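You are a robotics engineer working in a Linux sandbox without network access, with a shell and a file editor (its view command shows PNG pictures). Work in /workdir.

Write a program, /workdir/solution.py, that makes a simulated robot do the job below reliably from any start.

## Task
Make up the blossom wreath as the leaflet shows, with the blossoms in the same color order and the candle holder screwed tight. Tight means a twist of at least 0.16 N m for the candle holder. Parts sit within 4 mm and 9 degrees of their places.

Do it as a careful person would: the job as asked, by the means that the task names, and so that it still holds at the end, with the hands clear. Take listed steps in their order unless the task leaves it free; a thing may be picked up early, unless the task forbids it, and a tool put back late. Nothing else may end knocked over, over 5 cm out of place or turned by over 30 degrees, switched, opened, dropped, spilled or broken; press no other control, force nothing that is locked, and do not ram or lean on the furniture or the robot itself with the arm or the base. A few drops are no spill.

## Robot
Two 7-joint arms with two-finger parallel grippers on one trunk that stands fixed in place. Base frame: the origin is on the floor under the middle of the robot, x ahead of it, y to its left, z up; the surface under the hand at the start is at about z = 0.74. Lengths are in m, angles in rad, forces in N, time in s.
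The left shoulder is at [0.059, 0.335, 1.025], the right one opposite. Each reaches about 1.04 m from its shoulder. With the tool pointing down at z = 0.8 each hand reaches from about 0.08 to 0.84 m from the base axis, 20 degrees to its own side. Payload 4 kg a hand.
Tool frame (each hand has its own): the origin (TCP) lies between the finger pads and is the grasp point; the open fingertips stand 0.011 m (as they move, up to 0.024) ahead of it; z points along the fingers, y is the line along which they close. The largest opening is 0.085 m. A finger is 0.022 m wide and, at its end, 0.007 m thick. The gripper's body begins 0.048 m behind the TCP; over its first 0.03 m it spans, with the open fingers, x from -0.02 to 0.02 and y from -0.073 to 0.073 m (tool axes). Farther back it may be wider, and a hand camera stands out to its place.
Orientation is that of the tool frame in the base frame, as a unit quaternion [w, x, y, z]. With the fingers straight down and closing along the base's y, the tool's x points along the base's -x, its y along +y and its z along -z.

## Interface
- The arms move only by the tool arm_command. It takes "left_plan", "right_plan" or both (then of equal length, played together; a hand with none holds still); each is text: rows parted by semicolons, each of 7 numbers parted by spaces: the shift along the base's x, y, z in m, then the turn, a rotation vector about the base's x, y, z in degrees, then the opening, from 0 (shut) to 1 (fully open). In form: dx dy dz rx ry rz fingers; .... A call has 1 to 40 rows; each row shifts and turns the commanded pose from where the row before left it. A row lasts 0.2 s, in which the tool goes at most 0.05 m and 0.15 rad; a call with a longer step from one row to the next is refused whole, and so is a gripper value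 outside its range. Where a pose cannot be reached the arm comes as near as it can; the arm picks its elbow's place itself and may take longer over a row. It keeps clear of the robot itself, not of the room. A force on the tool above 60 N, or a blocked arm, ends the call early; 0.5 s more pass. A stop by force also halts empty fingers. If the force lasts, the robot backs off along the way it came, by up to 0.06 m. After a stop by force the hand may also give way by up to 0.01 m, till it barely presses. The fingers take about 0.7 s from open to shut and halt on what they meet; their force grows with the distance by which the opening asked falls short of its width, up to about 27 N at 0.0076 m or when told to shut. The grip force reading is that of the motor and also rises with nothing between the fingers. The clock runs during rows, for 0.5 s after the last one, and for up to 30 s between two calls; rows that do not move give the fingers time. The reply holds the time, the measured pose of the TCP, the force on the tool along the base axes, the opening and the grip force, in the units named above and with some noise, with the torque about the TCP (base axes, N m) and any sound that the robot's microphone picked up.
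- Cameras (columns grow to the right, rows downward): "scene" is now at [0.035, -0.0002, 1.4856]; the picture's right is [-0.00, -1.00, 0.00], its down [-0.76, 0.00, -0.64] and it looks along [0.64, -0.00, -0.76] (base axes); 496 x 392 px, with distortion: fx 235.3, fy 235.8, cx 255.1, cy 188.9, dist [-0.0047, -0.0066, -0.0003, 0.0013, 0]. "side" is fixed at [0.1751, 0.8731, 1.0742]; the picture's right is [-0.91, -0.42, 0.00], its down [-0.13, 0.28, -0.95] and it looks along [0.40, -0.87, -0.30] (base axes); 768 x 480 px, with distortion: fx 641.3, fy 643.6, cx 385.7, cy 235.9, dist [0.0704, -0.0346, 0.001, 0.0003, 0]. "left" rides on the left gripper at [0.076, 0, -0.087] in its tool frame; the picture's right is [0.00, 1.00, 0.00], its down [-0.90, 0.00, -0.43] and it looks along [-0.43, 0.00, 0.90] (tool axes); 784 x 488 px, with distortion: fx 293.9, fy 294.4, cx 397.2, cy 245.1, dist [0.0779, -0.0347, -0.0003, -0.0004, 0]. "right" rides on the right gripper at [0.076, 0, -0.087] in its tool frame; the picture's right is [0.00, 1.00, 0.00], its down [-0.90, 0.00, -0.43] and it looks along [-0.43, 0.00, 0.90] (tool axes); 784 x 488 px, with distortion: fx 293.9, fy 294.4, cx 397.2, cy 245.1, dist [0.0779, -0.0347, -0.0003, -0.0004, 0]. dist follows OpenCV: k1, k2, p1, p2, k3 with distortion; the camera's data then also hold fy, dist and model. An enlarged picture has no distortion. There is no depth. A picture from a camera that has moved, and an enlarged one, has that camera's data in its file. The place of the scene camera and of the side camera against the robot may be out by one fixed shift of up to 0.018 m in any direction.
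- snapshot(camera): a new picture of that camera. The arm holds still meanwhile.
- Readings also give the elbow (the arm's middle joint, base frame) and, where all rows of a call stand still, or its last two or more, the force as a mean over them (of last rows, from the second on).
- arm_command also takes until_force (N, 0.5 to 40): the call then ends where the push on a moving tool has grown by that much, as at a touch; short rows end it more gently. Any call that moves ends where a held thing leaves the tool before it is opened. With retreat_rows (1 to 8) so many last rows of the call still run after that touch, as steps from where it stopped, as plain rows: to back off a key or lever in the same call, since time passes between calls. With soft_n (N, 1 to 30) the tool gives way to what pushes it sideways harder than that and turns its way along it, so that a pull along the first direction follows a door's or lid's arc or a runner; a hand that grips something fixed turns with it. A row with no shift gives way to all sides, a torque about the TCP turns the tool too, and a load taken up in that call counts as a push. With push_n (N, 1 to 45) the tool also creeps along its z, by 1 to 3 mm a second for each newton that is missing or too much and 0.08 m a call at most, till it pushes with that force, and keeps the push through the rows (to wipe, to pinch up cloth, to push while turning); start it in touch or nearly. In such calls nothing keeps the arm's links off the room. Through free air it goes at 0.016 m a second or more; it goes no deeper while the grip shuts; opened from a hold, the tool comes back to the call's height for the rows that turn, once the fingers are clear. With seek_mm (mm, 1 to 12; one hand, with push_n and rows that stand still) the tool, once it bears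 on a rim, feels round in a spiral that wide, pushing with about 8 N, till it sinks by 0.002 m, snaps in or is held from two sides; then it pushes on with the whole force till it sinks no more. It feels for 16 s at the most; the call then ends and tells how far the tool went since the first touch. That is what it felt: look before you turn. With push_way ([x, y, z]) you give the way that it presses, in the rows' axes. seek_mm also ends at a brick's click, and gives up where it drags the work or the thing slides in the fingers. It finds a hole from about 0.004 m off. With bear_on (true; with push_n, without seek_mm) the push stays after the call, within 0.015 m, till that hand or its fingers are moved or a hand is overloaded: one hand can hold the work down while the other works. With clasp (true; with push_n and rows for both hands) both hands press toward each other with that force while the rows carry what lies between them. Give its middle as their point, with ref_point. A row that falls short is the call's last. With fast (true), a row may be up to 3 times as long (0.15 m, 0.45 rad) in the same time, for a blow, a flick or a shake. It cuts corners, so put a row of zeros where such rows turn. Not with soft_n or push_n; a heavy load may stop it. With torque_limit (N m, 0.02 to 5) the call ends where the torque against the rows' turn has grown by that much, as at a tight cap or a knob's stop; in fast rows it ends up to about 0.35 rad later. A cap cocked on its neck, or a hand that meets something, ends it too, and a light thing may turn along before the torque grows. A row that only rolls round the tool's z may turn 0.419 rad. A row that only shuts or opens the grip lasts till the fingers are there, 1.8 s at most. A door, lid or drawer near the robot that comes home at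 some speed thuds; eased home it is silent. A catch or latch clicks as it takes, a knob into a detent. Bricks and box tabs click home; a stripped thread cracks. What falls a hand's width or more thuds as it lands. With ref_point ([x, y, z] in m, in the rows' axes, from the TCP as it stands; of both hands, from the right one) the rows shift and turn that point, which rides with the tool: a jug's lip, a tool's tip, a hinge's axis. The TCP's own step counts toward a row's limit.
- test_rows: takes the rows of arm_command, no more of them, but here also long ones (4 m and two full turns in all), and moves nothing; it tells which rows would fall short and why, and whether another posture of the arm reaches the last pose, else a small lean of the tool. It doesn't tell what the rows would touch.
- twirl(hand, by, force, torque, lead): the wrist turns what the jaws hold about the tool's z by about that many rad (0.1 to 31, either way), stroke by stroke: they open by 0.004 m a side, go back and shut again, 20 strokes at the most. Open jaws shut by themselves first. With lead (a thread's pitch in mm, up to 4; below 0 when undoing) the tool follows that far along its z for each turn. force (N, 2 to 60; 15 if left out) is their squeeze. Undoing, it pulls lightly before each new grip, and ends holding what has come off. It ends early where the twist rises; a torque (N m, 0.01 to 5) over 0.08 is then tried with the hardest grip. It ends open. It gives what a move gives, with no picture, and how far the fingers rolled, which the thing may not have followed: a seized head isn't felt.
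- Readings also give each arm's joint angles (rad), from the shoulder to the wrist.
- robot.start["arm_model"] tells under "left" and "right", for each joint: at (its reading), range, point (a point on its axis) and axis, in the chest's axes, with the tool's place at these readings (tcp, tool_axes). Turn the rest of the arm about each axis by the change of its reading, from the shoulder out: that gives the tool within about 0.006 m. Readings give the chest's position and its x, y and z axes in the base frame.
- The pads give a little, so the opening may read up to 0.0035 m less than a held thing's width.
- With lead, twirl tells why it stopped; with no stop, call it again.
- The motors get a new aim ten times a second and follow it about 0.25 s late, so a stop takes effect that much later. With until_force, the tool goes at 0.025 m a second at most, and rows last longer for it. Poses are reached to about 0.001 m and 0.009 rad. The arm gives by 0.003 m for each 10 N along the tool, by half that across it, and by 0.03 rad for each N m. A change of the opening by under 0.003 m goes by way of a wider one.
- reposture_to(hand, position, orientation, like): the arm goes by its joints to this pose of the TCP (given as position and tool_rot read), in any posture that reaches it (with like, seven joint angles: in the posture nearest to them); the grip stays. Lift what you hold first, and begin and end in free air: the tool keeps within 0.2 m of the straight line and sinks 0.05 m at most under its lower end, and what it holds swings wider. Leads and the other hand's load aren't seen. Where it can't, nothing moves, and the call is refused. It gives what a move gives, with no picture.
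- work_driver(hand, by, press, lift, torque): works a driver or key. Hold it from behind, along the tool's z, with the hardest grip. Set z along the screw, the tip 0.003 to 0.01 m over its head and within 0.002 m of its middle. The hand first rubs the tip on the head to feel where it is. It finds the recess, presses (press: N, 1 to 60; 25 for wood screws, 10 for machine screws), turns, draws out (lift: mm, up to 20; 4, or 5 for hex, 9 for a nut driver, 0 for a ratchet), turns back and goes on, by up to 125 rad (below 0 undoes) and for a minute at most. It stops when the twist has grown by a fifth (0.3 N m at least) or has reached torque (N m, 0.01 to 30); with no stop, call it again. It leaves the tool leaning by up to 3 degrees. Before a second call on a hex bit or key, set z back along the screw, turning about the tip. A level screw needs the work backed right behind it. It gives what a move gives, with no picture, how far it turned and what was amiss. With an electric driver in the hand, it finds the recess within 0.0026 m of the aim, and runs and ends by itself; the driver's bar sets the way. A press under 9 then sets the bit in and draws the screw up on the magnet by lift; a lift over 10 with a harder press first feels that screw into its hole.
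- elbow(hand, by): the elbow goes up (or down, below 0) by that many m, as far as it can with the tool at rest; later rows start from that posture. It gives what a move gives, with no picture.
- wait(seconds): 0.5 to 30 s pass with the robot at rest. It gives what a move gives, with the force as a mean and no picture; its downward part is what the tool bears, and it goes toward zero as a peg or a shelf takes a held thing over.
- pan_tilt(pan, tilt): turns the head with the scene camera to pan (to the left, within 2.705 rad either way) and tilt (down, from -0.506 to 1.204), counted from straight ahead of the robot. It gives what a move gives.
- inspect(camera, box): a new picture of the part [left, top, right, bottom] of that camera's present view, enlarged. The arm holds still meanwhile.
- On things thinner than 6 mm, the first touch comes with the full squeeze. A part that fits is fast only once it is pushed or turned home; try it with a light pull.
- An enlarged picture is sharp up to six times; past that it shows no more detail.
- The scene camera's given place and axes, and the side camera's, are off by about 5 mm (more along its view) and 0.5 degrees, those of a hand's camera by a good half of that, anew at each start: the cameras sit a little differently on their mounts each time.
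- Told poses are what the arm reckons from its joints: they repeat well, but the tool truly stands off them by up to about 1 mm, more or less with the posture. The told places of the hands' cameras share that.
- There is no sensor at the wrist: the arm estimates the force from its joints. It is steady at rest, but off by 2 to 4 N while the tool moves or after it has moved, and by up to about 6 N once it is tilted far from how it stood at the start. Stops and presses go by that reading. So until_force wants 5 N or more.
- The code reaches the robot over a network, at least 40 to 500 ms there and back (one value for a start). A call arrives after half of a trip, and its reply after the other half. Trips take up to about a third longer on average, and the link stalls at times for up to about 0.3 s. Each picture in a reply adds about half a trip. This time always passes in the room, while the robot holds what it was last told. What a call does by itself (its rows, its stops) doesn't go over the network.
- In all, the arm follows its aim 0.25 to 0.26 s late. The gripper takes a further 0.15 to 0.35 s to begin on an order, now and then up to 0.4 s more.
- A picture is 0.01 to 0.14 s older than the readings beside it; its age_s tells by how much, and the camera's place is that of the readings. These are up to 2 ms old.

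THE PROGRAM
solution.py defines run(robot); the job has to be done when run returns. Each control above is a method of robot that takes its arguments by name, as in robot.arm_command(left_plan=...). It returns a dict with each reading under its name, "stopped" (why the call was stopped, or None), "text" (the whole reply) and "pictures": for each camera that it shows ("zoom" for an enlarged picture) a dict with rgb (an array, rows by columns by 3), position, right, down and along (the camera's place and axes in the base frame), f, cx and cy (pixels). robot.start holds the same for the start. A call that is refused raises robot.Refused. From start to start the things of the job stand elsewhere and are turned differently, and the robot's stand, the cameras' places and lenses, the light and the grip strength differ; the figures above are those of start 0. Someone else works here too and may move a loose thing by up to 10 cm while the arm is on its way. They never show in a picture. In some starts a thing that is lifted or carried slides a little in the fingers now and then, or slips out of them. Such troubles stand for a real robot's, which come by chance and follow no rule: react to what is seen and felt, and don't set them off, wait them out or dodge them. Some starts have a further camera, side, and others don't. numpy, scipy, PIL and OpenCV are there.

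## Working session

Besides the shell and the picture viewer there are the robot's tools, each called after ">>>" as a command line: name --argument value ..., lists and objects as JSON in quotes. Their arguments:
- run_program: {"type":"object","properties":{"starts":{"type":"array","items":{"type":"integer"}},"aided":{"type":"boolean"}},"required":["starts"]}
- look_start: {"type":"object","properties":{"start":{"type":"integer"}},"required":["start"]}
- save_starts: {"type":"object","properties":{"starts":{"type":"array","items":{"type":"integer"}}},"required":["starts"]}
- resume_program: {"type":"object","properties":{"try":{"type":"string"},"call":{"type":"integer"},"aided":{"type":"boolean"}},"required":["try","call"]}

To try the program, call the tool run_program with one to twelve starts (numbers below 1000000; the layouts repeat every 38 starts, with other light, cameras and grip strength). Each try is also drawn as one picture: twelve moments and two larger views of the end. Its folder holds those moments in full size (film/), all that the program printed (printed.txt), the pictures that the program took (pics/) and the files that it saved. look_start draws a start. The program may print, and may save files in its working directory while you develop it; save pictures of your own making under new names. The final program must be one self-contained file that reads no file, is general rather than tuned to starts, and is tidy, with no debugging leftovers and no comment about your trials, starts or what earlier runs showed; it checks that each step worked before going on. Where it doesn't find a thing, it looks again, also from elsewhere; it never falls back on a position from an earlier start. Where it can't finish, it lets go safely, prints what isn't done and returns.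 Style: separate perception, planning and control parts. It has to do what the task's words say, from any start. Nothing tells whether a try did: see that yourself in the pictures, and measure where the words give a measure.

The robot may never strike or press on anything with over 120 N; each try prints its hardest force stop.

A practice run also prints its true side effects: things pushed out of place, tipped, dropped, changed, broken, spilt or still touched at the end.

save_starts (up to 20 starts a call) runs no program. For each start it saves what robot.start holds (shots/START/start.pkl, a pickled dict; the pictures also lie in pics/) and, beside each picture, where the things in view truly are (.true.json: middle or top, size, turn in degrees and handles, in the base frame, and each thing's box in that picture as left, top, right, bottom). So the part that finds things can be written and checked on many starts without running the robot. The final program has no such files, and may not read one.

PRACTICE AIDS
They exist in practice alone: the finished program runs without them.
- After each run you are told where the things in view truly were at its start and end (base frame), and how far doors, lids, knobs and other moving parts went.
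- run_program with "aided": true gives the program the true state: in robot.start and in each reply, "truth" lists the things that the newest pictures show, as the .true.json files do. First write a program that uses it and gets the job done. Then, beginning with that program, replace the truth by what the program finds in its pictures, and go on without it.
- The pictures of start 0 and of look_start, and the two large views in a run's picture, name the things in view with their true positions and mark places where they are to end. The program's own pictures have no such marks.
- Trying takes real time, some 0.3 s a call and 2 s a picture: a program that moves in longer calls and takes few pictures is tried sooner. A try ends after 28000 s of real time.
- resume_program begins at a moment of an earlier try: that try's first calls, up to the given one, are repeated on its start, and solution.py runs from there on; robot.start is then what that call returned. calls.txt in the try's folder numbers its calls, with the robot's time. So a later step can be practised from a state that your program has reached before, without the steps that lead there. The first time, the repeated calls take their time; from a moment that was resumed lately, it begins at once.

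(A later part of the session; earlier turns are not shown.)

View /workdir/v/a.png

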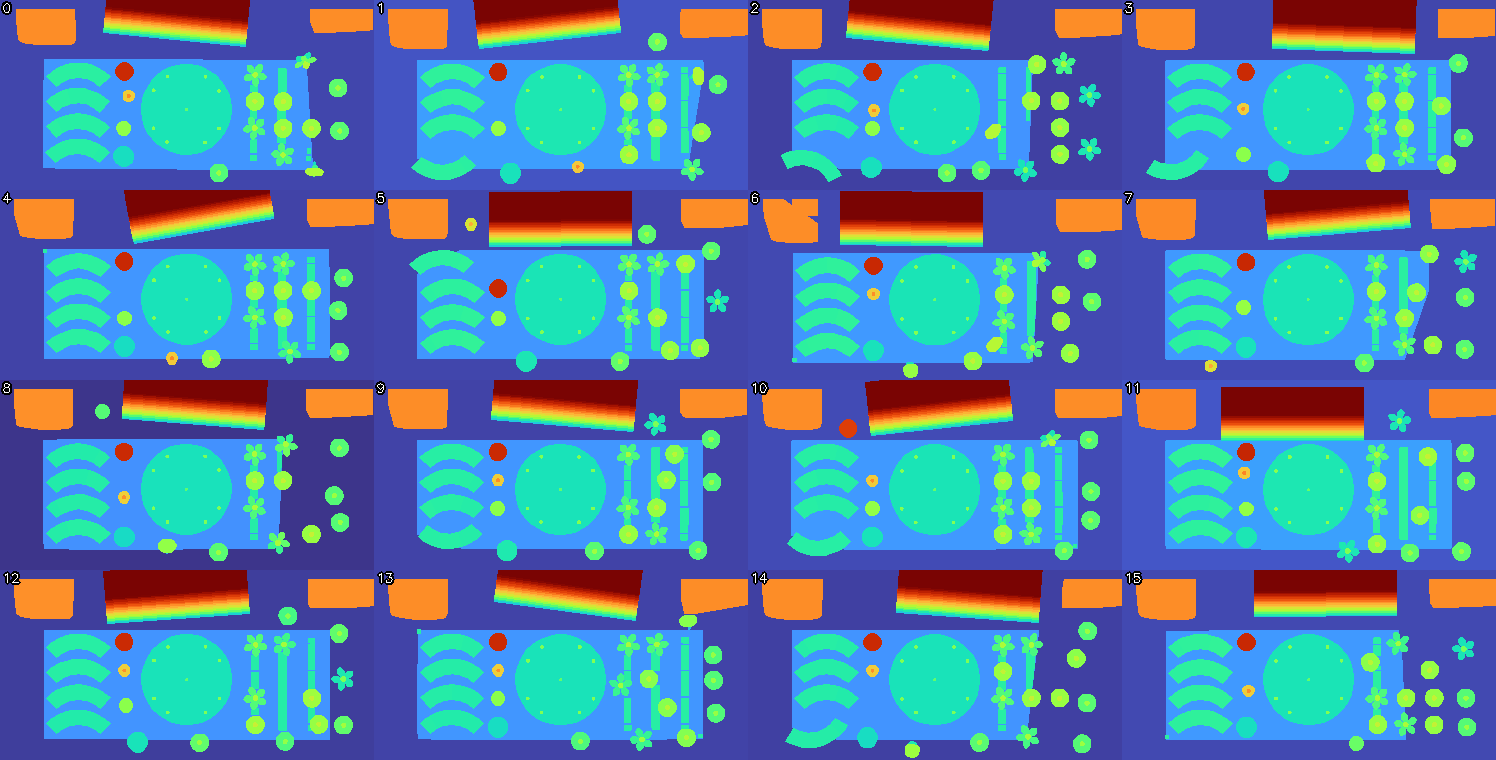

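```bash
cd /workdir && wc -l src/*.py dev/*.py && cat src/00_head.py src/10_shapes.py
```

```text
  102 src/00_head.py
  233 src/10_shapes.py
  272 src/20_vision.py
   43 src/25_base.py
  265 src/30_finding.py
   39 src/35_leaflet.py
   30 src/37_terrain.py
   89 src/40_kinematics.py
  102 src/45_paths.py
  156 src/50_plan.py
   98 src/60_arm.py
   71 dev/cal0.py
   35 dev/collect.py
   38 dev/common.py
   17 dev/find_test.py
   43 dev/geo1.py
   43 dev/geo2.py
   51 dev/geo3.py
   32 dev/lib0.py
   15 dev/t.py
   14 dev/tip_test.py
 1788 total
"""Makes up the blossom wreath kit with a two-armed robot.

The file has five parts: geometry helpers, the kit's shapes, perception,
planning and control. Lengths are in m, angles in rad, poses are 4 x 4 matrices.
"""
from copy import copy
from dataclasses import dataclass
from functools import lru_cache
from itertools import combinations, islice

import cv2
import numpy as np
from scipy.optimize import least_squares
from scipy.spatial.transform import Rotation

# =============================================================================
# Geometry helpers
# =============================================================================

MM = 0.001
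DEG = np.pi / 180
UP = np.array([0.0, 0.0, 1.0])


def unit(v):
    v = np.asarray(v, float)
    return v / np.maximum(np.linalg.norm(v, axis=-1, keepdims=True), 1e-12)


def turn(rotvec):
    return cv2.Rodrigues(np.array(rotvec, float))[0]


def rotvec(rotation):
    return Rotation.from_matrix(rotation).as_rotvec()


def make_pose(position=(0, 0, 0), rotation=np.eye(3)):
    pose = np.eye(4)
    pose[:3, :3], pose[:3, 3] = rotation, position
    return pose


def inverse(pose):
    return make_pose(-pose[:3, :3].T @ pose[:3, 3], pose[:3, :3].T)


def apply(pose, points):
    return np.asarray(points) @ pose[:3, :3].T + pose[:3, 3]


def shifted(pose, shift):
    return make_pose(pose[:3, 3] + shift, pose[:3, :3])


def nudged(pose, step):
    """The pose shifted by step[:3] and turned about its origin by step[3:]."""
    return make_pose(pose[:3, 3] + step[:3], turn(step[3:]) @ pose[:3, :3])


def step_between(start, end):
    return np.r_[end[:3, 3] - start[:3, 3], rotvec(end[:3, :3] @ start[:3, :3].T)]


def spun(pose, angle):
    """The pose turned about its own z."""
    return pose @ make_pose(rotation=turn(UP * angle))


def heading(angle):
    angle = np.asarray(angle, float)
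    return np.stack([np.cos(angle), np.sin(angle), np.zeros_like(angle)], -1)


def azimuth(v):
    return np.arctan2(v[1], v[0])


def wrap(angle, period=2 * np.pi):
    return (angle + period / 2) % period - period / 2


def angle_between(a, b):
    return np.arctan2(np.linalg.norm(np.cross(a, b)), np.dot(a, b))


def swing(a, b):
    """The least rotation that takes direction a to direction b."""
    return turn(unit(np.cross(a, b) + [1e-11, 0, 0]) * angle_between(a, b))


def tilt_of(pose):
    return angle_between(pose[:3, 2], UP)


def flat_distance(a, b):
    return np.linalg.norm((np.asarray(a) - b)[..., :2], axis=-1)


def pointing_down(yaw):
    """Tool axes with the fingers down and the hand camera toward yaw."""
    return np.c_[heading(yaw), heading(yaw - np.pi / 2), -UP]
# =============================================================================
# The kit's shapes
#
# contours(eye) gives, in the shape's own frame, points on its edges, their
# tangents and whether each is seen from eye. faint is the contrast at which
# one of its edges counts half, hulls are point sets whose convex hulls
# together cover the shape, and skin are points that show the shape's colour.
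# =============================================================================


def joined(pieces):
    return tuple(np.concatenate(column) for column in zip(*pieces))


def arc(radius, z, count, start=0.0, end=2 * np.pi):
    angles = start + (np.arange(count) + 0.5) / count * (end - start)
    return radius * heading(angles) + z * UP, heading(angles + np.pi / 2)


def line(start, end, count):
    shares = (np.arange(count)[:, None] + 0.5) / count
    return start + shares * (end - start), np.tile(unit(end - start), (count, 1))


class Turned:
    """A solid of revolution, in mm.

    bands are its slices (z0, z1, outer radius at z0 and at z1, inner radius),
    the main one first; rims are the circles (radius, z) that show as edges.
    """

    def __init__(self, bands, rims, spacing=2.0, faint=0.06, opaque=True):
        self.bands, self.spacing = np.array(bands) * MM, spacing * MM
        self.skin = arc(0.8 * self.bands[0, 2], self.bands[0, :2].mean(), 24)[0]
        self.rim_z, self.rim_radii = self.bands[0, 1], [r for r in self.bands[0, 3:] if r]
        self.rims = joined(arc(r * MM, z * MM, int(2 * np.pi * r / spacing) + 1) for r, z in rims)
        self.faint, self.opaque = faint, opaque
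        self.radius, self.height = self.bands[:, 2:4].max(), self.bands[:, 1].max()
        self.hulls = [np.r_[arc(r0, z0, 16)[0], arc(r1, z1, 16)[0]] for z0, z1, r0, r1, _ in self.bands]

    def contours(self, eye):
        pieces = [self.rims]
        for z0, z1, r0, r1, _ in self.bands:
            cosine = (r0 + (r1 - r0) * (eye[2] - z0) / (z1 - z0)) / (np.hypot(*eye[:2]) + 1e-9)
            for side in (-1, 1):
                way = heading(azimuth(eye) + side * np.arccos(np.clip(cosine, -1, 1)))
                points, tangents = line(r0 * way + z0 * UP, r1 * way + z1 * UP,
                                        int((z1 - z0) / self.spacing + 0.5))
                pieces.append((points, tangents * (abs(cosine) < 0.9)))
        points, tangents = joined(pieces)
        return points, tangents, tangents.any(1) & ~self.hides(points, eye)

    def hides(self, points, eye):
        hidden = np.zeros(len(points), bool)
        if self.opaque:
            steps = np.linspace(0.15, 1, 24) ** 2 * np.hypot(2 * self.radius, self.height)
            way = points[:, None] + unit(eye - points)[:, None] * steps[:, None]
            r, z = np.hypot(way[..., 0], way[..., 1]), way[..., 2]
            for z0, z1, r0, r1, inner in self.bands:
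                outer = r0 + (r1 - r0) * (z - z0) / (z1 - z0)
                hidden |= np.any((z > z0) & (z < z1) & (r >= inner) & (r < outer - 0.03 * MM), 1)
        return hidden


class Pick(Turned):
    """A stem and a knob with a crown of petals or leaves between them.

    crown is a list of closed or open polylines along the crown's outer edge.
    """

    def __init__(self, bands, rims, crown):
        super().__init__(bands, rims, spacing=1.2, faint=0.08)
        self.edge = np.concatenate(crown)
        self.rims = joined([(self.edge, np.concatenate([unit(np.gradient(c, axis=0)) for c in crown])), self.rims])
        self.rim_z, self.rim_radii = self.edge[:, 2].mean(), [flat_distance(self.edge, 0).mean()]
        self.reach = flat_distance(self.edge, 0).max()
        self.hulls += [np.r_[c, [self.bands[2, 1] * UP]] for c in crown]
        self.skin = self.edge[::4] * [0.75, 0.75, 1]

    def contours(self, eye):
        points, tangents, seen = super().contours(eye)
        share = (self.rim_z - points[:, 2]) / (eye[2] - points[:, 2] + 1e-9)
        behind = (share > 0) & (flat_distance(points + share[:, None] * (eye - points), 0) < self.reach)
        behind[:len(self.edge)] = False
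        return points, tangents, seen & ~behind


class Wire:
    """A shape whose contours are seen from anywhere above it."""

    faint = 0.08

    def __init__(self, pieces, hulls=(), skin=()):
        self.points, self.tangents = joined(pieces)
        self.hulls, self.skin = hulls, skin

    def contours(self, eye):
        return self.points, self.tangents, np.ones(len(self.points), bool)


class Group:
    """Shapes that stand in fixed poses against each other."""

    faint = 0.08

    def __init__(self, members):
        self.members = members

    def contours(self, eye):
        pieces = []
        for shape, pose in self.members:
            points, tangents, seen = shape.contours(apply(inverse(pose), eye))
            pieces.append((apply(pose, points), tangents @ pose[:3, :3].T, seen))
        return joined(pieces)


BASE_RADIUS, BASE_THICKNESS = 135 * MM, 14 * MM
RING_INNER, RING_MIDDLE, RING_HEIGHT = 92 * MM, 113.5 * MM, 18 * MM
STEM_LENGTH = 16 * MM

# The edge of a blossom's petals, every 3 degrees: its radius and its height, in mm.
PETAL_RADII = (
    25.7, 26.4, 26.7, 26.6, 26.5, 26.3, 26.4, 26.4, 26.3, 26.2, 25.8, 25.1, 24.8, 25.7, 26.2,
    26.5, 26.6, 26.7, 26.7, 26.7, 26.9, 27.0, 26.7, 26.4, 26.1, 26.9, 27.1, 26.9, 26.6, 26.4,
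    26.4, 26.4, 26.4, 26.2, 25.8, 25.2, 24.5, 25.3, 25.6, 25.8, 25.9, 25.9, 25.8, 26.0, 26.1,
    26.0, 25.9, 25.3, 25.2, 25.8, 26.0, 25.9, 25.9, 25.8, 25.8, 25.8, 25.7, 25.5, 25.4, 24.9,
    24.1, 24.8, 25.4, 25.8, 25.9, 26.0, 26.0, 26.0, 26.1, 26.2, 26.2, 25.9, 25.5, 25.4, 26.0,
    26.2, 26.1, 26.0, 26.0, 25.9, 26.1, 26.0, 25.9, 25.5, 25.0, 24.8, 25.5, 25.9, 26.2, 26.3,
    26.3, 26.3, 26.4, 26.5, 26.6, 26.4, 25.9, 25.5, 26.2, 26.4, 26.5, 26.4, 26.2, 26.2, 26.3,
    26.2, 26.0, 25.7, 25.3, 25.6, 26.0, 26.3, 26.4, 26.4, 26.4, 26.4, 26.6, 26.6, 26.5, 26.0,
)
PETAL_HEIGHTS = (
    32.2, 32.9, 33.0, 32.7, 32.3, 32.0, 32.3, 32.3, 32.4, 32.5, 32.5, 32.3, 31.5, 31.7, 32.0,
    32.0, 32.2, 32.2, 32.4, 32.5, 32.7, 32.5, 32.1, 31.6, 31.7, 31.7, 32.6, 33.2, 33.2, 33.1,
    33.2, 33.3, 33.3, 33.3, 33.2, 33.0, 32.5, 31.2, 31.4, 31.5, 31.6, 31.6, 31.7, 31.6, 31.3,
    31.4, 31.7, 32.2, 32.5, 32.8, 32.7, 32.3, 31.9, 31.9, 32.0, 32.2, 32.4, 32.5, 32.3, 32.2,
    32.0, 30.8, 30.9, 31.0, 31.1, 31.2, 31.3, 31.2, 31.2, 31.2, 31.6, 32.1, 32.4, 32.5, 32.5,
    32.1, 31.8, 31.8, 32.0, 32.1, 32.2, 32.3, 32.4, 32.4, 32.3, 31.0, 30.9, 31.1, 31.2, 31.3,
    31.4, 31.5, 31.5, 31.3, 31.4, 31.9, 32.2, 32.5, 32.7, 32.4, 32.1, 31.9, 31.9, 32.1, 32.2,
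    32.3, 32.3, 32.3, 31.5, 31.4, 31.7, 31.8, 32.0, 32.0, 32.1, 32.1, 31.7, 31.3, 31.5, 31.8,
)
# Half of a leaf's edge from stalk to tip (x, y, z), and the five leaves' lengths, in mm.
LEAF_EDGE = ((11, 4.2, 19.8), (13, 6.1, 20.2), (16, 8.2, 20.9), (19, 9.4, 21.5), (22, 9.7, 21.9), (25, 9.2, 22.1),
             (28, 7.6, 22.0), (31, 5.2, 21.7), (34, 1.7, 21.1), (34.7, 0.0, 20.8))
LEAF_LENGTHS = (35.8, 34.8, 34.7, 34.7, 35.4)


def quarter_shape():
    """A ring quarter: the origin is under its middle eyelet, x points outward."""
    top = RING_HEIGHT * UP - RING_MIDDLE * heading(0)
    pieces = [arc(RING_INNER, 0, 36, -44 * DEG, 44 * DEG), arc(BASE_RADIUS, 0, 44, -44 * DEG, 44 * DEG)]
    pieces += [line(RING_INNER * way, BASE_RADIUS * way, 10) for way in heading([-44.53 * DEG, 44.53 * DEG])]
    holes = [(-15, 4.4), (15, 4.4)] + [(angle, radius) for angle in (-30, 0, 30) for radius in (3.05, 6.0)]
    for angle, radius in holes:
        points, tangents = arc(radius * MM, 0, 16)
        pieces.append((points + RING_MIDDLE * heading(angle * DEG), tangents))
    hulls = [np.array([top + r * heading((start + a) * DEG) - z * UP
                       for r in (RING_INNER, BASE_RADIUS) for a in (0, 7.5, 15) for z in (0, RING_HEIGHT)])
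             for start in range(-45, 45, 15)]
    skin = np.concatenate([arc(RING_MIDDLE + r * MM, 0, 14, -43 * DEG, 43 * DEG)[0] for r in (-15, 15)])
    return Wire([(points + top, tangents) for points, tangents in pieces], hulls, skin + top)


def leaf_edges():
    half = np.array([np.interp(np.linspace(0, 9, 16), range(10), column) for column in zip(*LEAF_EDGE)]).T
    leaf = np.r_[half[:-1] * [1, -1, 1], half[::-1]] * MM
    return [leaf * [length / LEAF_EDGE[-1][0], 1, 1] @ turn(UP * k * 72 * DEG).T
            for k, length in enumerate(LEAF_LENGTHS)]


def petal_edge():
    return (heading(np.arange(120) * 3 * DEG) * np.c_[PETAL_RADII].T + np.outer(PETAL_HEIGHTS, UP)) * MM


STEM = [(0, 2, 1.8, 2.9, 0), (2, 16, 2.9, 2.9, 0)]
SHAPES = {
    "quarter": quarter_shape(),
    "dish": Turned([(0, 12.2, 30.1, 30.1, 27), (0, 2.7, 27.1, 27.1, 4)],
                   [(29.5, 12.5), (27.6, 12.5), (30.1, 0.4), (27, 2.7), (4.1, 2.7)]),
    "holder": Turned([(15.2, 33, 21.1, 21.1, 18), (11.2, 15.2, 11, 21.1, 0), (0, 11.2, 11, 11, 0)],
                     [(20.45, 33.4), (18.65, 33.4), (21.1, 15.2), (18, 15.2), (11, 11.2), (11, 0.3)]),
    "candle": Turned([(0, 58.5, 17, 17, 0), (58.5, 60, 17, 16, 0), (60, 68, 2, 4.4, 0), (68, 80, 4.4, 0.5, 0)],
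                     [(17, 1), (16, 60)]),
    "glass": Turned([(0, 114, 26.2, 26.2, 23.2)], [(26.2, 114), (23.2, 114), (26.2, 0), (23.2, 0)],
                    faint=0.03, opaque=False),
    "leaf": Pick(STEM + [(16, 20, 8, 8, 0), (20, 24, 5.5, 6.85, 0), (24, 34, 6.85, 6.85, 0), (34, 38, 6.85, 4, 0)],
                 [(4, 38), (8, 20), (1.8, 0)], leaf_edges()),
    "blossom": Pick(STEM + [(16, 26, 8, 8, 0), (28, 41, 6.2, 6.2, 0), (41, 44, 6.2, 4, 0)],
                    [(4, 44), (1.8, 0)], [petal_edge()]),
}
PEG = Turned([(0, 14.4, 4, 4, 0), (14.4, 17.4, 4, 2.4, 0)], [(4, 0), (2.4, 17.4)])
STUD = Turned([(0, 11, 3, 3, 0), (11, 13, 3, 2, 0)], [(3, 0), (2, 13)])
BASE_RIM = Wire([arc(BASE_RADIUS, -1.6 * MM, 100)])


def peg_poses(quarter):
    """Poses on the base, whose origin is the middle of its top face."""
    return [make_pose(RING_MIDDLE * heading((90 * quarter + angle) * DEG)) for angle in (30, 60)]


BARE_BASE = Group([(BASE_RIM, np.eye(4)), (STUD, np.eye(4))]
                  + [(PEG, pose) for quarter in range(4) for pose in peg_poses(quarter)])

WIDEST = 85 * MM


def fingertip_depth(opening):
    """How far ahead of the TCP the fingertips stand; they swing on an arc."""
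    return np.sqrt((57.15 * MM) ** 2 - (opening / 2 - 5.8 * MM) ** 2) - 33 * MM


def box_corners(low, high):
    return np.stack(np.meshgrid(*zip(low, high)), -1).reshape(-1, 3)


def finger_hulls(opening):
    """The pads, the finger ends and the links behind them, in the tool frame."""
    y, tip = opening / 2 / MM, fingertip_depth(opening) / MM
    hulls = [box_corners((-11.5, y, tip - 38), (11.5, y + 7.5, tip)),
             np.r_[box_corners((-8, y + 7, tip - 4), (8, y + 9, tip - 3)),
                   box_corners((-14, y + 4, tip - 48), (14, y + 20, tip - 36))],
             np.r_[box_corners((-19, y + 3, tip - 60), (19, y + 31, tip - 42)),
                   box_corners((-20, 6, -85), (20, 52 + y / 2, -65))]]
    return [hull * [MM, side * MM, MM] for hull in hulls for side in (-1, 1)]


# The palm, the wrist, the camera on its bracket and the two housings on the wrist.
PALM = box_corners((-37, -40, -150), (37, 40, -62)) * MM
HAND_HULLS = [PALM,
              box_corners((-44, -44, -350), (44, 44, -150)) * MM,
              box_corners((30, -20, -125), (103, 20, -77)) * MM,
              box_corners((30, -47, -170), (80, 47, -135)) * MM,
              box_corners((-56, -20, -120), (-30, 20, -75)) * MM]
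```

```bash
cd /workdir && cat src/20_vision.py src/25_base.py
```

```text
# =============================================================================
# Perception: pictures and the fitting of shapes to their edges
# =============================================================================


class View:
    """A picture with the pose of its camera and a mask of what is clear in it.

    balance is the hue that this camera sees in the base's wood; hues count from there.
    """

    def __init__(self, picture, pose, balance=0.0):
        self.rgb = np.ascontiguousarray(picture["rgb"])
        self.focal = np.array([picture["f"], picture.get("fy", picture["f"])])
        self.middle = np.array([picture["cx"], picture["cy"]]) - 0.5
        self.dist = picture.get("dist")
        self.pose, self.balance = pose, balance
        self.clear = np.pad(np.ones(np.array(self.rgb.shape[:2]) - 6, np.uint8), 3)
        self.smoothed = {}

    @property
    def eye(self):
        return self.pose[:3, 3]

    def project(self, points):
        local = (points - self.eye) @ self.pose[:3, :3]
        flat = local[..., :2] / np.maximum(local[..., 2:], 1e-4)
        if self.dist is not None:
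            k1, k2, p1, p2, k3 = self.dist
            x, y = np.moveaxis(np.clip(flat, -3, 3), -1, 0)
            r2 = np.minimum(x * x + y * y, 2.8)
            radial = 1 + r2 * (k1 + r2 * (k2 + r2 * k3))
            flat = np.stack([x * radial + 2 * p1 * x * y + p2 * (r2 + 2 * x * x),
                             y * radial + 2 * p2 * x * y + p1 * (r2 + 2 * y * y)], -1)
        return flat * self.focal + self.middle

    def rays(self, pixels):
        flat = (np.asarray(pixels, float) - self.middle) / self.focal
        if self.dist is not None:
            flat = cv2.undistortPoints(flat.reshape(-1, 1, 2), np.eye(3),
                                       np.asarray(self.dist)).reshape(flat.shape)
        return unit(np.concatenate([flat, np.ones_like(flat[..., :1])], -1) @ self.pose[:3, :3].T)

    def at_height(self, pixels, z):
        rays = self.rays(pixels)
        return self.eye + rays * (z - self.eye[2]) / np.minimum(rays[..., 2:], -1e-3)

    def pixel_size(self, point):
        return max((point - self.eye) @ self.pose[:3, 2], 0.01) / self.focal[0]

    def without(self, hulls):
        """The same view with whatever the hulls cover masked out."""
        view = copy(self)
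        view.clear = self.clear.copy()
        for hull in hulls:
            corners = cv2.convexHull(np.clip(self.project(hull), -2e4, 2e4).astype(np.int32))
            cv2.fillConvexPoly(view.clear, corners, 0)
            cv2.polylines(view.clear, [corners], True, 0, 5)
        return view

    def shows(self, points):
        return sample(self.clear, self.project(points)) > 0

    def colours(self, pixels, blur=0.7):
        blur = round(blur, 1)
        if blur not in self.smoothed:
            self.smoothed[blur] = cv2.GaussianBlur(self.rgb, (0, 0), blur)
        return sample(self.smoothed[blur], pixels).astype(np.float32)

    def hues(self, points):
        """Log ratios of red and of blue to green."""
        light = np.log(self.colours(self.project(points), 1.0) + 5)
        return light[..., ::2] - light[..., 1:2] - self.balance


def told_pose(picture):
    axes = np.c_[picture["right"], picture["down"], picture["along"]]
    return make_pose(picture["position"], turn(rotvec(axes)))


def sample(image, pixels):
    """Reads an image between its pixels, for an array of places of any shape."""
    count = pixels.size // 2
    grid = np.zeros((-(-max(count, 1) // 1024) * 1024, 2), np.float32)
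    grid[:count] = np.clip(pixels.reshape(-1, 2), -1e4, 1e4)
    values = cv2.remap(image, grid.reshape(-1, 1024, 2), None, cv2.INTER_LINEAR,
                       borderMode=cv2.BORDER_REPLICATE)
    return values.reshape(len(grid), -1)[:count].reshape(pixels.shape[:-1] + image.shape[2:])


def contrast(a, b):
    """How much two colours differ; a change of hue counts for more than one of light."""
    red, green, blue = np.moveaxis(a - b, -1, 0)
    return np.sqrt((red + green + blue) ** 2 / 9 + (red - green) ** 2 + (green - blue) ** 2 + (blue - red) ** 2)


@dataclass
class Edges:
    """Edges of one picture that were matched to points of a shape's contours."""
    view: View
    index: np.ndarray
    points: np.ndarray
    pixels: np.ndarray
    normals: np.ndarray
    weights: np.ndarray

    def misses(self, pose):
        return ((self.view.project(apply(pose, self.points)) - self.pixels) * self.normals).sum(1)

    def slopes(self, pose):
        """How the misses change as the pose is nudged."""
        places = apply(pose, self.points)
        moves = (self.view.project(places + 1e-5 * np.eye(3)[:, None]) - self.view.project(places)) / 1e-5
        by_shift = (moves * self.normals).sum(-1).T
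        return np.c_[by_shift, np.cross(places - pose[:3, 3], by_shift)]


def outline(view, shape, pose):
    """The seen contour points of a shape, with their pixels and normals."""
    points, tangents, seen = shape.contours(apply(inverse(pose), view.eye))
    index = np.flatnonzero(seen & view.shows(apply(pose, points)))
    pixels = view.project(apply(pose, points[index]))
    along = unit(view.project(apply(pose, points[index] + 1e-5 * tangents[index])) - pixels)
    return index, points[index], pixels, along[:, ::-1] * [1, -1]


def edge_profiles(view, pixels, normals, offsets, faint):
    """Contrast, and edge strength from 0 to 1, at even offsets along each normal."""
    step = offsets[1] - offsets[0]
    across = np.r_[offsets[0] - step, offsets, offsets[-1] + step]
    places = pixels[:, None] + across[:, None] * normals[:, None]
    aside = 1.5 * step * (normals[:, None, ::-1] * [1, -1])
    left, middle, right = (view.colours(places + k * aside, 0.7 * step) for k in (-1, 0, 1))
    mean = (left + middle + right) / 3
    strength = contrast(mean[:, 2:], mean[:, :-2])
    slant = contrast(left[:, 1:-1], right[:, 1:-1])
    floor = faint * (mean[:, 1:-1].mean(-1) + 40)
    return strength, strength ** 2 / (strength ** 2 + 2 * slant ** 2 + floor ** 2)


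def match_edges(view, shape, pose, reach):
    """For each seen contour point, the likeliest edge within reach."""
    index, points, pixels, normals = outline(view, shape, pose)
    span = max(reach / view.pixel_size(pose[:3, 3]), 2.5)
    step = 2.0 ** max(0, np.ceil(np.log2(span / 14)))
    offsets = np.arange(-np.ceil(span / step) - 1, np.ceil(span / step) + 2) * step
    raw, strength = edge_profiles(view, pixels, normals, offsets, shape.faint)
    before, here, after = raw[:, :-2], raw[:, 1:-1], raw[:, 2:]
    merit = strength[:, 1:-1] * ((here >= before) & (here > after))
    nearness = np.exp(-(offsets[1:-1] / span) ** 2)
    best = np.arange(len(index)), (merit * here ** 0.25 * nearness).argmax(1)
    bend = np.minimum(before[best] - 2 * here[best] + after[best], -1e-9)
    offset = offsets[1:-1][best[1]] + step * np.clip((before[best] - after[best]) / (2 * bend), -1, 1)
    return Edges(view, index, points, pixels + offset[:, None] * normals, normals, merit[best])


@dataclass
class Fit:
    """A fitted pose; support is the share of the contour that lies on edges."""
    pose: np.ndarray
    support: float


def stiffness(shifts, turns, axes=np.eye(3), lever=np.zeros(3)):
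    """A prior for a pose, from its likely shifts along and turns about given axes.

    The turns go round the point that lies lever from the pose's origin.
    """
    moves = np.kron(np.eye(2), axes.T)
    moves[:3, 3:] = axes.T @ np.cross(lever, np.eye(3))
    likely = np.r_[np.broadcast_to(shifts, 3), np.broadcast_to(turns, 3)]
    return moves.T @ np.diag(likely ** -2.0) @ moves


def fit_pose(shape, pose, views, prior, reaches=(3 * MM, 1.5 * MM, 0.8 * MM, 0.5 * MM), anchor=None):
    """Moves a shape till its contours lie on the pictures' edges."""
    anchor = pose if anchor is None else anchor
    for reach in reaches:
        matches = [match_edges(view, shape, pose, reach) for view in views]
        slopes = [m.slopes(pose) for m in matches]
        for softness in (0.6, 0.4, 0.25, 0.25):
            normal, pull = prior.copy(), prior @ step_between(pose, anchor)
            for m, slope in zip(matches, slopes):
                size = m.view.pixel_size(pose[:3, 3])
                miss = m.misses(pose)
                weight = m.weights / (1 + (miss / max(softness * reach / size, 0.7)) ** 2) ** 2
                weight /= max(1.0, 0.25 * MM / size) ** 2
                normal += slope.T @ (slope * weight[:, None])
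                pull -= slope.T @ (weight * miss)
            pose = nudged(pose, np.linalg.solve(normal, pull))
    return Fit(pose, edge_support(matches, pose))


def edge_support(matches, pose):
    hits = [m.weights * np.exp(-(m.misses(pose) / max(1.2, 0.3 * MM / m.view.pixel_size(pose[:3, 3]))) ** 2)
            for m in matches]
    hits = np.concatenate(hits)
    return hits.sum() / max(len(hits), 30)


def edge_scores(view, shape, reference, poses, coarseness):
    """How well a shape's contours lie on edges in each of many poses near a reference.

    Gives the summed edge strength and the number of points seen, for each pose.
    Edges that all run one way count for less.
    """
    points, tangents, seen = shape.contours(apply(inverse(reference), view.eye))
    ends = np.stack([points[seen], points[seen] + 1e-4 * tangents[seen]])[:, ::max(1, seen.sum() // 100)]
    placed = ends[:, None] @ poses[:, :3, :3].transpose(0, 2, 1) + poses[:, None, :3, 3]
    pixels, ahead = view.project(placed)
    along = unit(ahead - pixels)
    blur = 2 ** (np.round(2 * np.log2(max(0.7, coarseness / view.pixel_size(reference[:3, 3])))) / 2)
    across = 1.3 * blur * along[..., ::-1] * [1, -1]
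    a, b, c, d = view.colours(pixels + np.stack([across, -across, 1.3 * blur * along, -1.3 * blur * along]), blur)
    strength, slant = contrast(a, b) ** 2, contrast(c, d) ** 2
    floor = (2 * shape.faint * ((a + b).mean(-1) / 2 + 40)) ** 2
    shown = sample(view.clear, pixels) > 0
    hits = shown * strength / (strength + 6 * slant + floor)
    one_way = abs((hits * (along[..., 0] + 1j * along[..., 1]) ** 2).sum(1))
    return hits.sum(1) - 0.6 * one_way, shown.sum(1)


def grid(*axes):
    return np.stack(np.meshgrid(*axes, indexing="ij"), -1).reshape(-1, len(axes))


def spread(half, step):
    count = int(np.ceil(half / step - 1e-9))
    return np.arange(-count, count + 1) * step


def pose_scores(shape, reference, poses, views, coarseness):
    total, count = np.sum([edge_scores(view, shape, reference, poses, coarseness) for view in views], 0)
    return total / (count + 40)


def variants(pose, steps):
    """The pose nudged by each of many steps."""
    poses = np.tile(pose, (len(steps), 1, 1))
    poses[:, :3, 3] += steps[:, :3]
    poses[:, :3, :3] = Rotation.from_rotvec(steps[:, 3:]).as_matrix() @ pose[:3, :3]
    return poses


def best_shift(shape, pose, views, shifts, coarseness):
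    """The best of the pose's shifted copies."""
    poses = variants(pose, np.pad(shifts, ((0, 0), (0, 3))))
    scores = pose_scores(shape, pose, poses, views, coarseness)
    return Fit(poses[scores.argmax()], scores.max())


def home_in(shape, pose, views, prior, coarseness=2 * MM, count=300):
    """Fits a shape that may be as far off as the prior allows.

    Trial poses are drawn round the best of the last ones, on ever finer edges.
    """
    random = np.random.default_rng(0)
    middle, scatter = np.zeros(6), np.linalg.inv(prior)
    for grain in np.geomspace(coarseness, 0.5 * MM, 7):
        steps = middle + random.standard_normal((count, 6)) @ np.linalg.cholesky(scatter).T
        scores = pose_scores(shape, nudged(pose, middle), variants(pose, steps), views, grain)
        best = steps[np.argsort(-scores)[:count // 12]]
        middle, scatter = best.mean(0), 0.8 * np.cov(best.T) + 0.15 * scatter
    return fit_pose(shape, nudged(pose, middle), views, prior, (1.5 * MM, 0.8 * MM, 0.5 * MM), anchor=pose)


def best_of(fits):
    return max(fits, key=lambda fit: fit.support)


def ranked(fits):
    return sorted(fits, key=lambda fit: -fit.support)
# =============================================================================
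# Perception: the wreath base, and the cameras' calibration on it
# =============================================================================


def find_base(views, height):
    """The base's place, roughly and without its turn, by its round edge."""
    shifts = grid(spread(0.06, 0.012), spread(0.06, 0.012), [0])
    tiles = grid(np.arange(0.25, 0.8, 0.13), spread(0.39, 0.13), [height])
    rough = best_of(best_shift(BASE_RIM, make_pose(tile), views, shifts, 7 * MM) for tile in tiles)
    return best_shift(BASE_RIM, rough.pose, views, shifts / 4, 5 * MM)


def fit_bare_base(view, rough):
    """The pose of the base in one view, from a place that is up to a few cm off."""
    shifts = grid(spread(0.03, 0.005), spread(0.03, 0.005), spread(0.024, 0.008))
    pose = best_shift(BASE_RIM, rough, [view], shifts, 3 * MM).pose
    pose = fit_pose(BASE_RIM, pose, [view], stiffness(0.02, 1e-4), (6 * MM, 3 * MM, 2 * MM)).pose
    angles = np.arange(-45, 45, 0.5) * DEG
    pegs = np.array([p[:3, 3] + z * UP for k in range(4) for p in peg_poses(k) for z in (4 * MM, 12 * MM)])
    places = np.array([apply(spun(pose, angle), pegs) for angle in angles])
    shown = view.shows(places)
    light = np.log(view.colours(view.project(places), 2 * MM / view.pixel_size(pose[:3, 3]))[..., 1] + 10)
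    pose = spun(pose, angles[((light * shown).sum(1) / np.maximum(shown.sum(1), 1)).argmin()])
    return fit_pose(BARE_BASE, pose, [view], stiffness(0.02, 0.05), (4 * MM, 3 * MM, 2 * MM, MM, MM))


def calibrate(tools, views, bases, mount):
    """The camera's pose on the tool, and the base's pose, from views of the bare base."""
    matches = [match_edges(view, BARE_BASE, base, MM) for view, base in zip(views, bases)]

    def misses(x):
        errors = [x[:6] / 0.01, x[12:] / np.resize([1e-4] * 3 + [7e-4] * 3, len(x) - 12)]
        for tool, edges, slack in zip(tools, matches, x[12:].reshape(-1, 6)):
            edges.view.pose = nudged(tool, slack) @ nudged(mount, x[:6])
            errors.append(edges.misses(nudged(bases[0], x[6:12])) * np.sqrt(edges.weights))
        return np.concatenate(errors)

    for edges, base in zip(matches, bases):
        on_rim = edges.index < len(BASE_RIM.points)
        edges.weights = edges.weights * np.where(on_rim, 0.05, 1) / (1 + edges.misses(base) ** 2) ** 2
    x = least_squares(misses, np.zeros(12 + 6 * len(views)), x_scale=MM).x
    return nudged(mount, x[:6]), nudged(bases[0], x[6:12])
```

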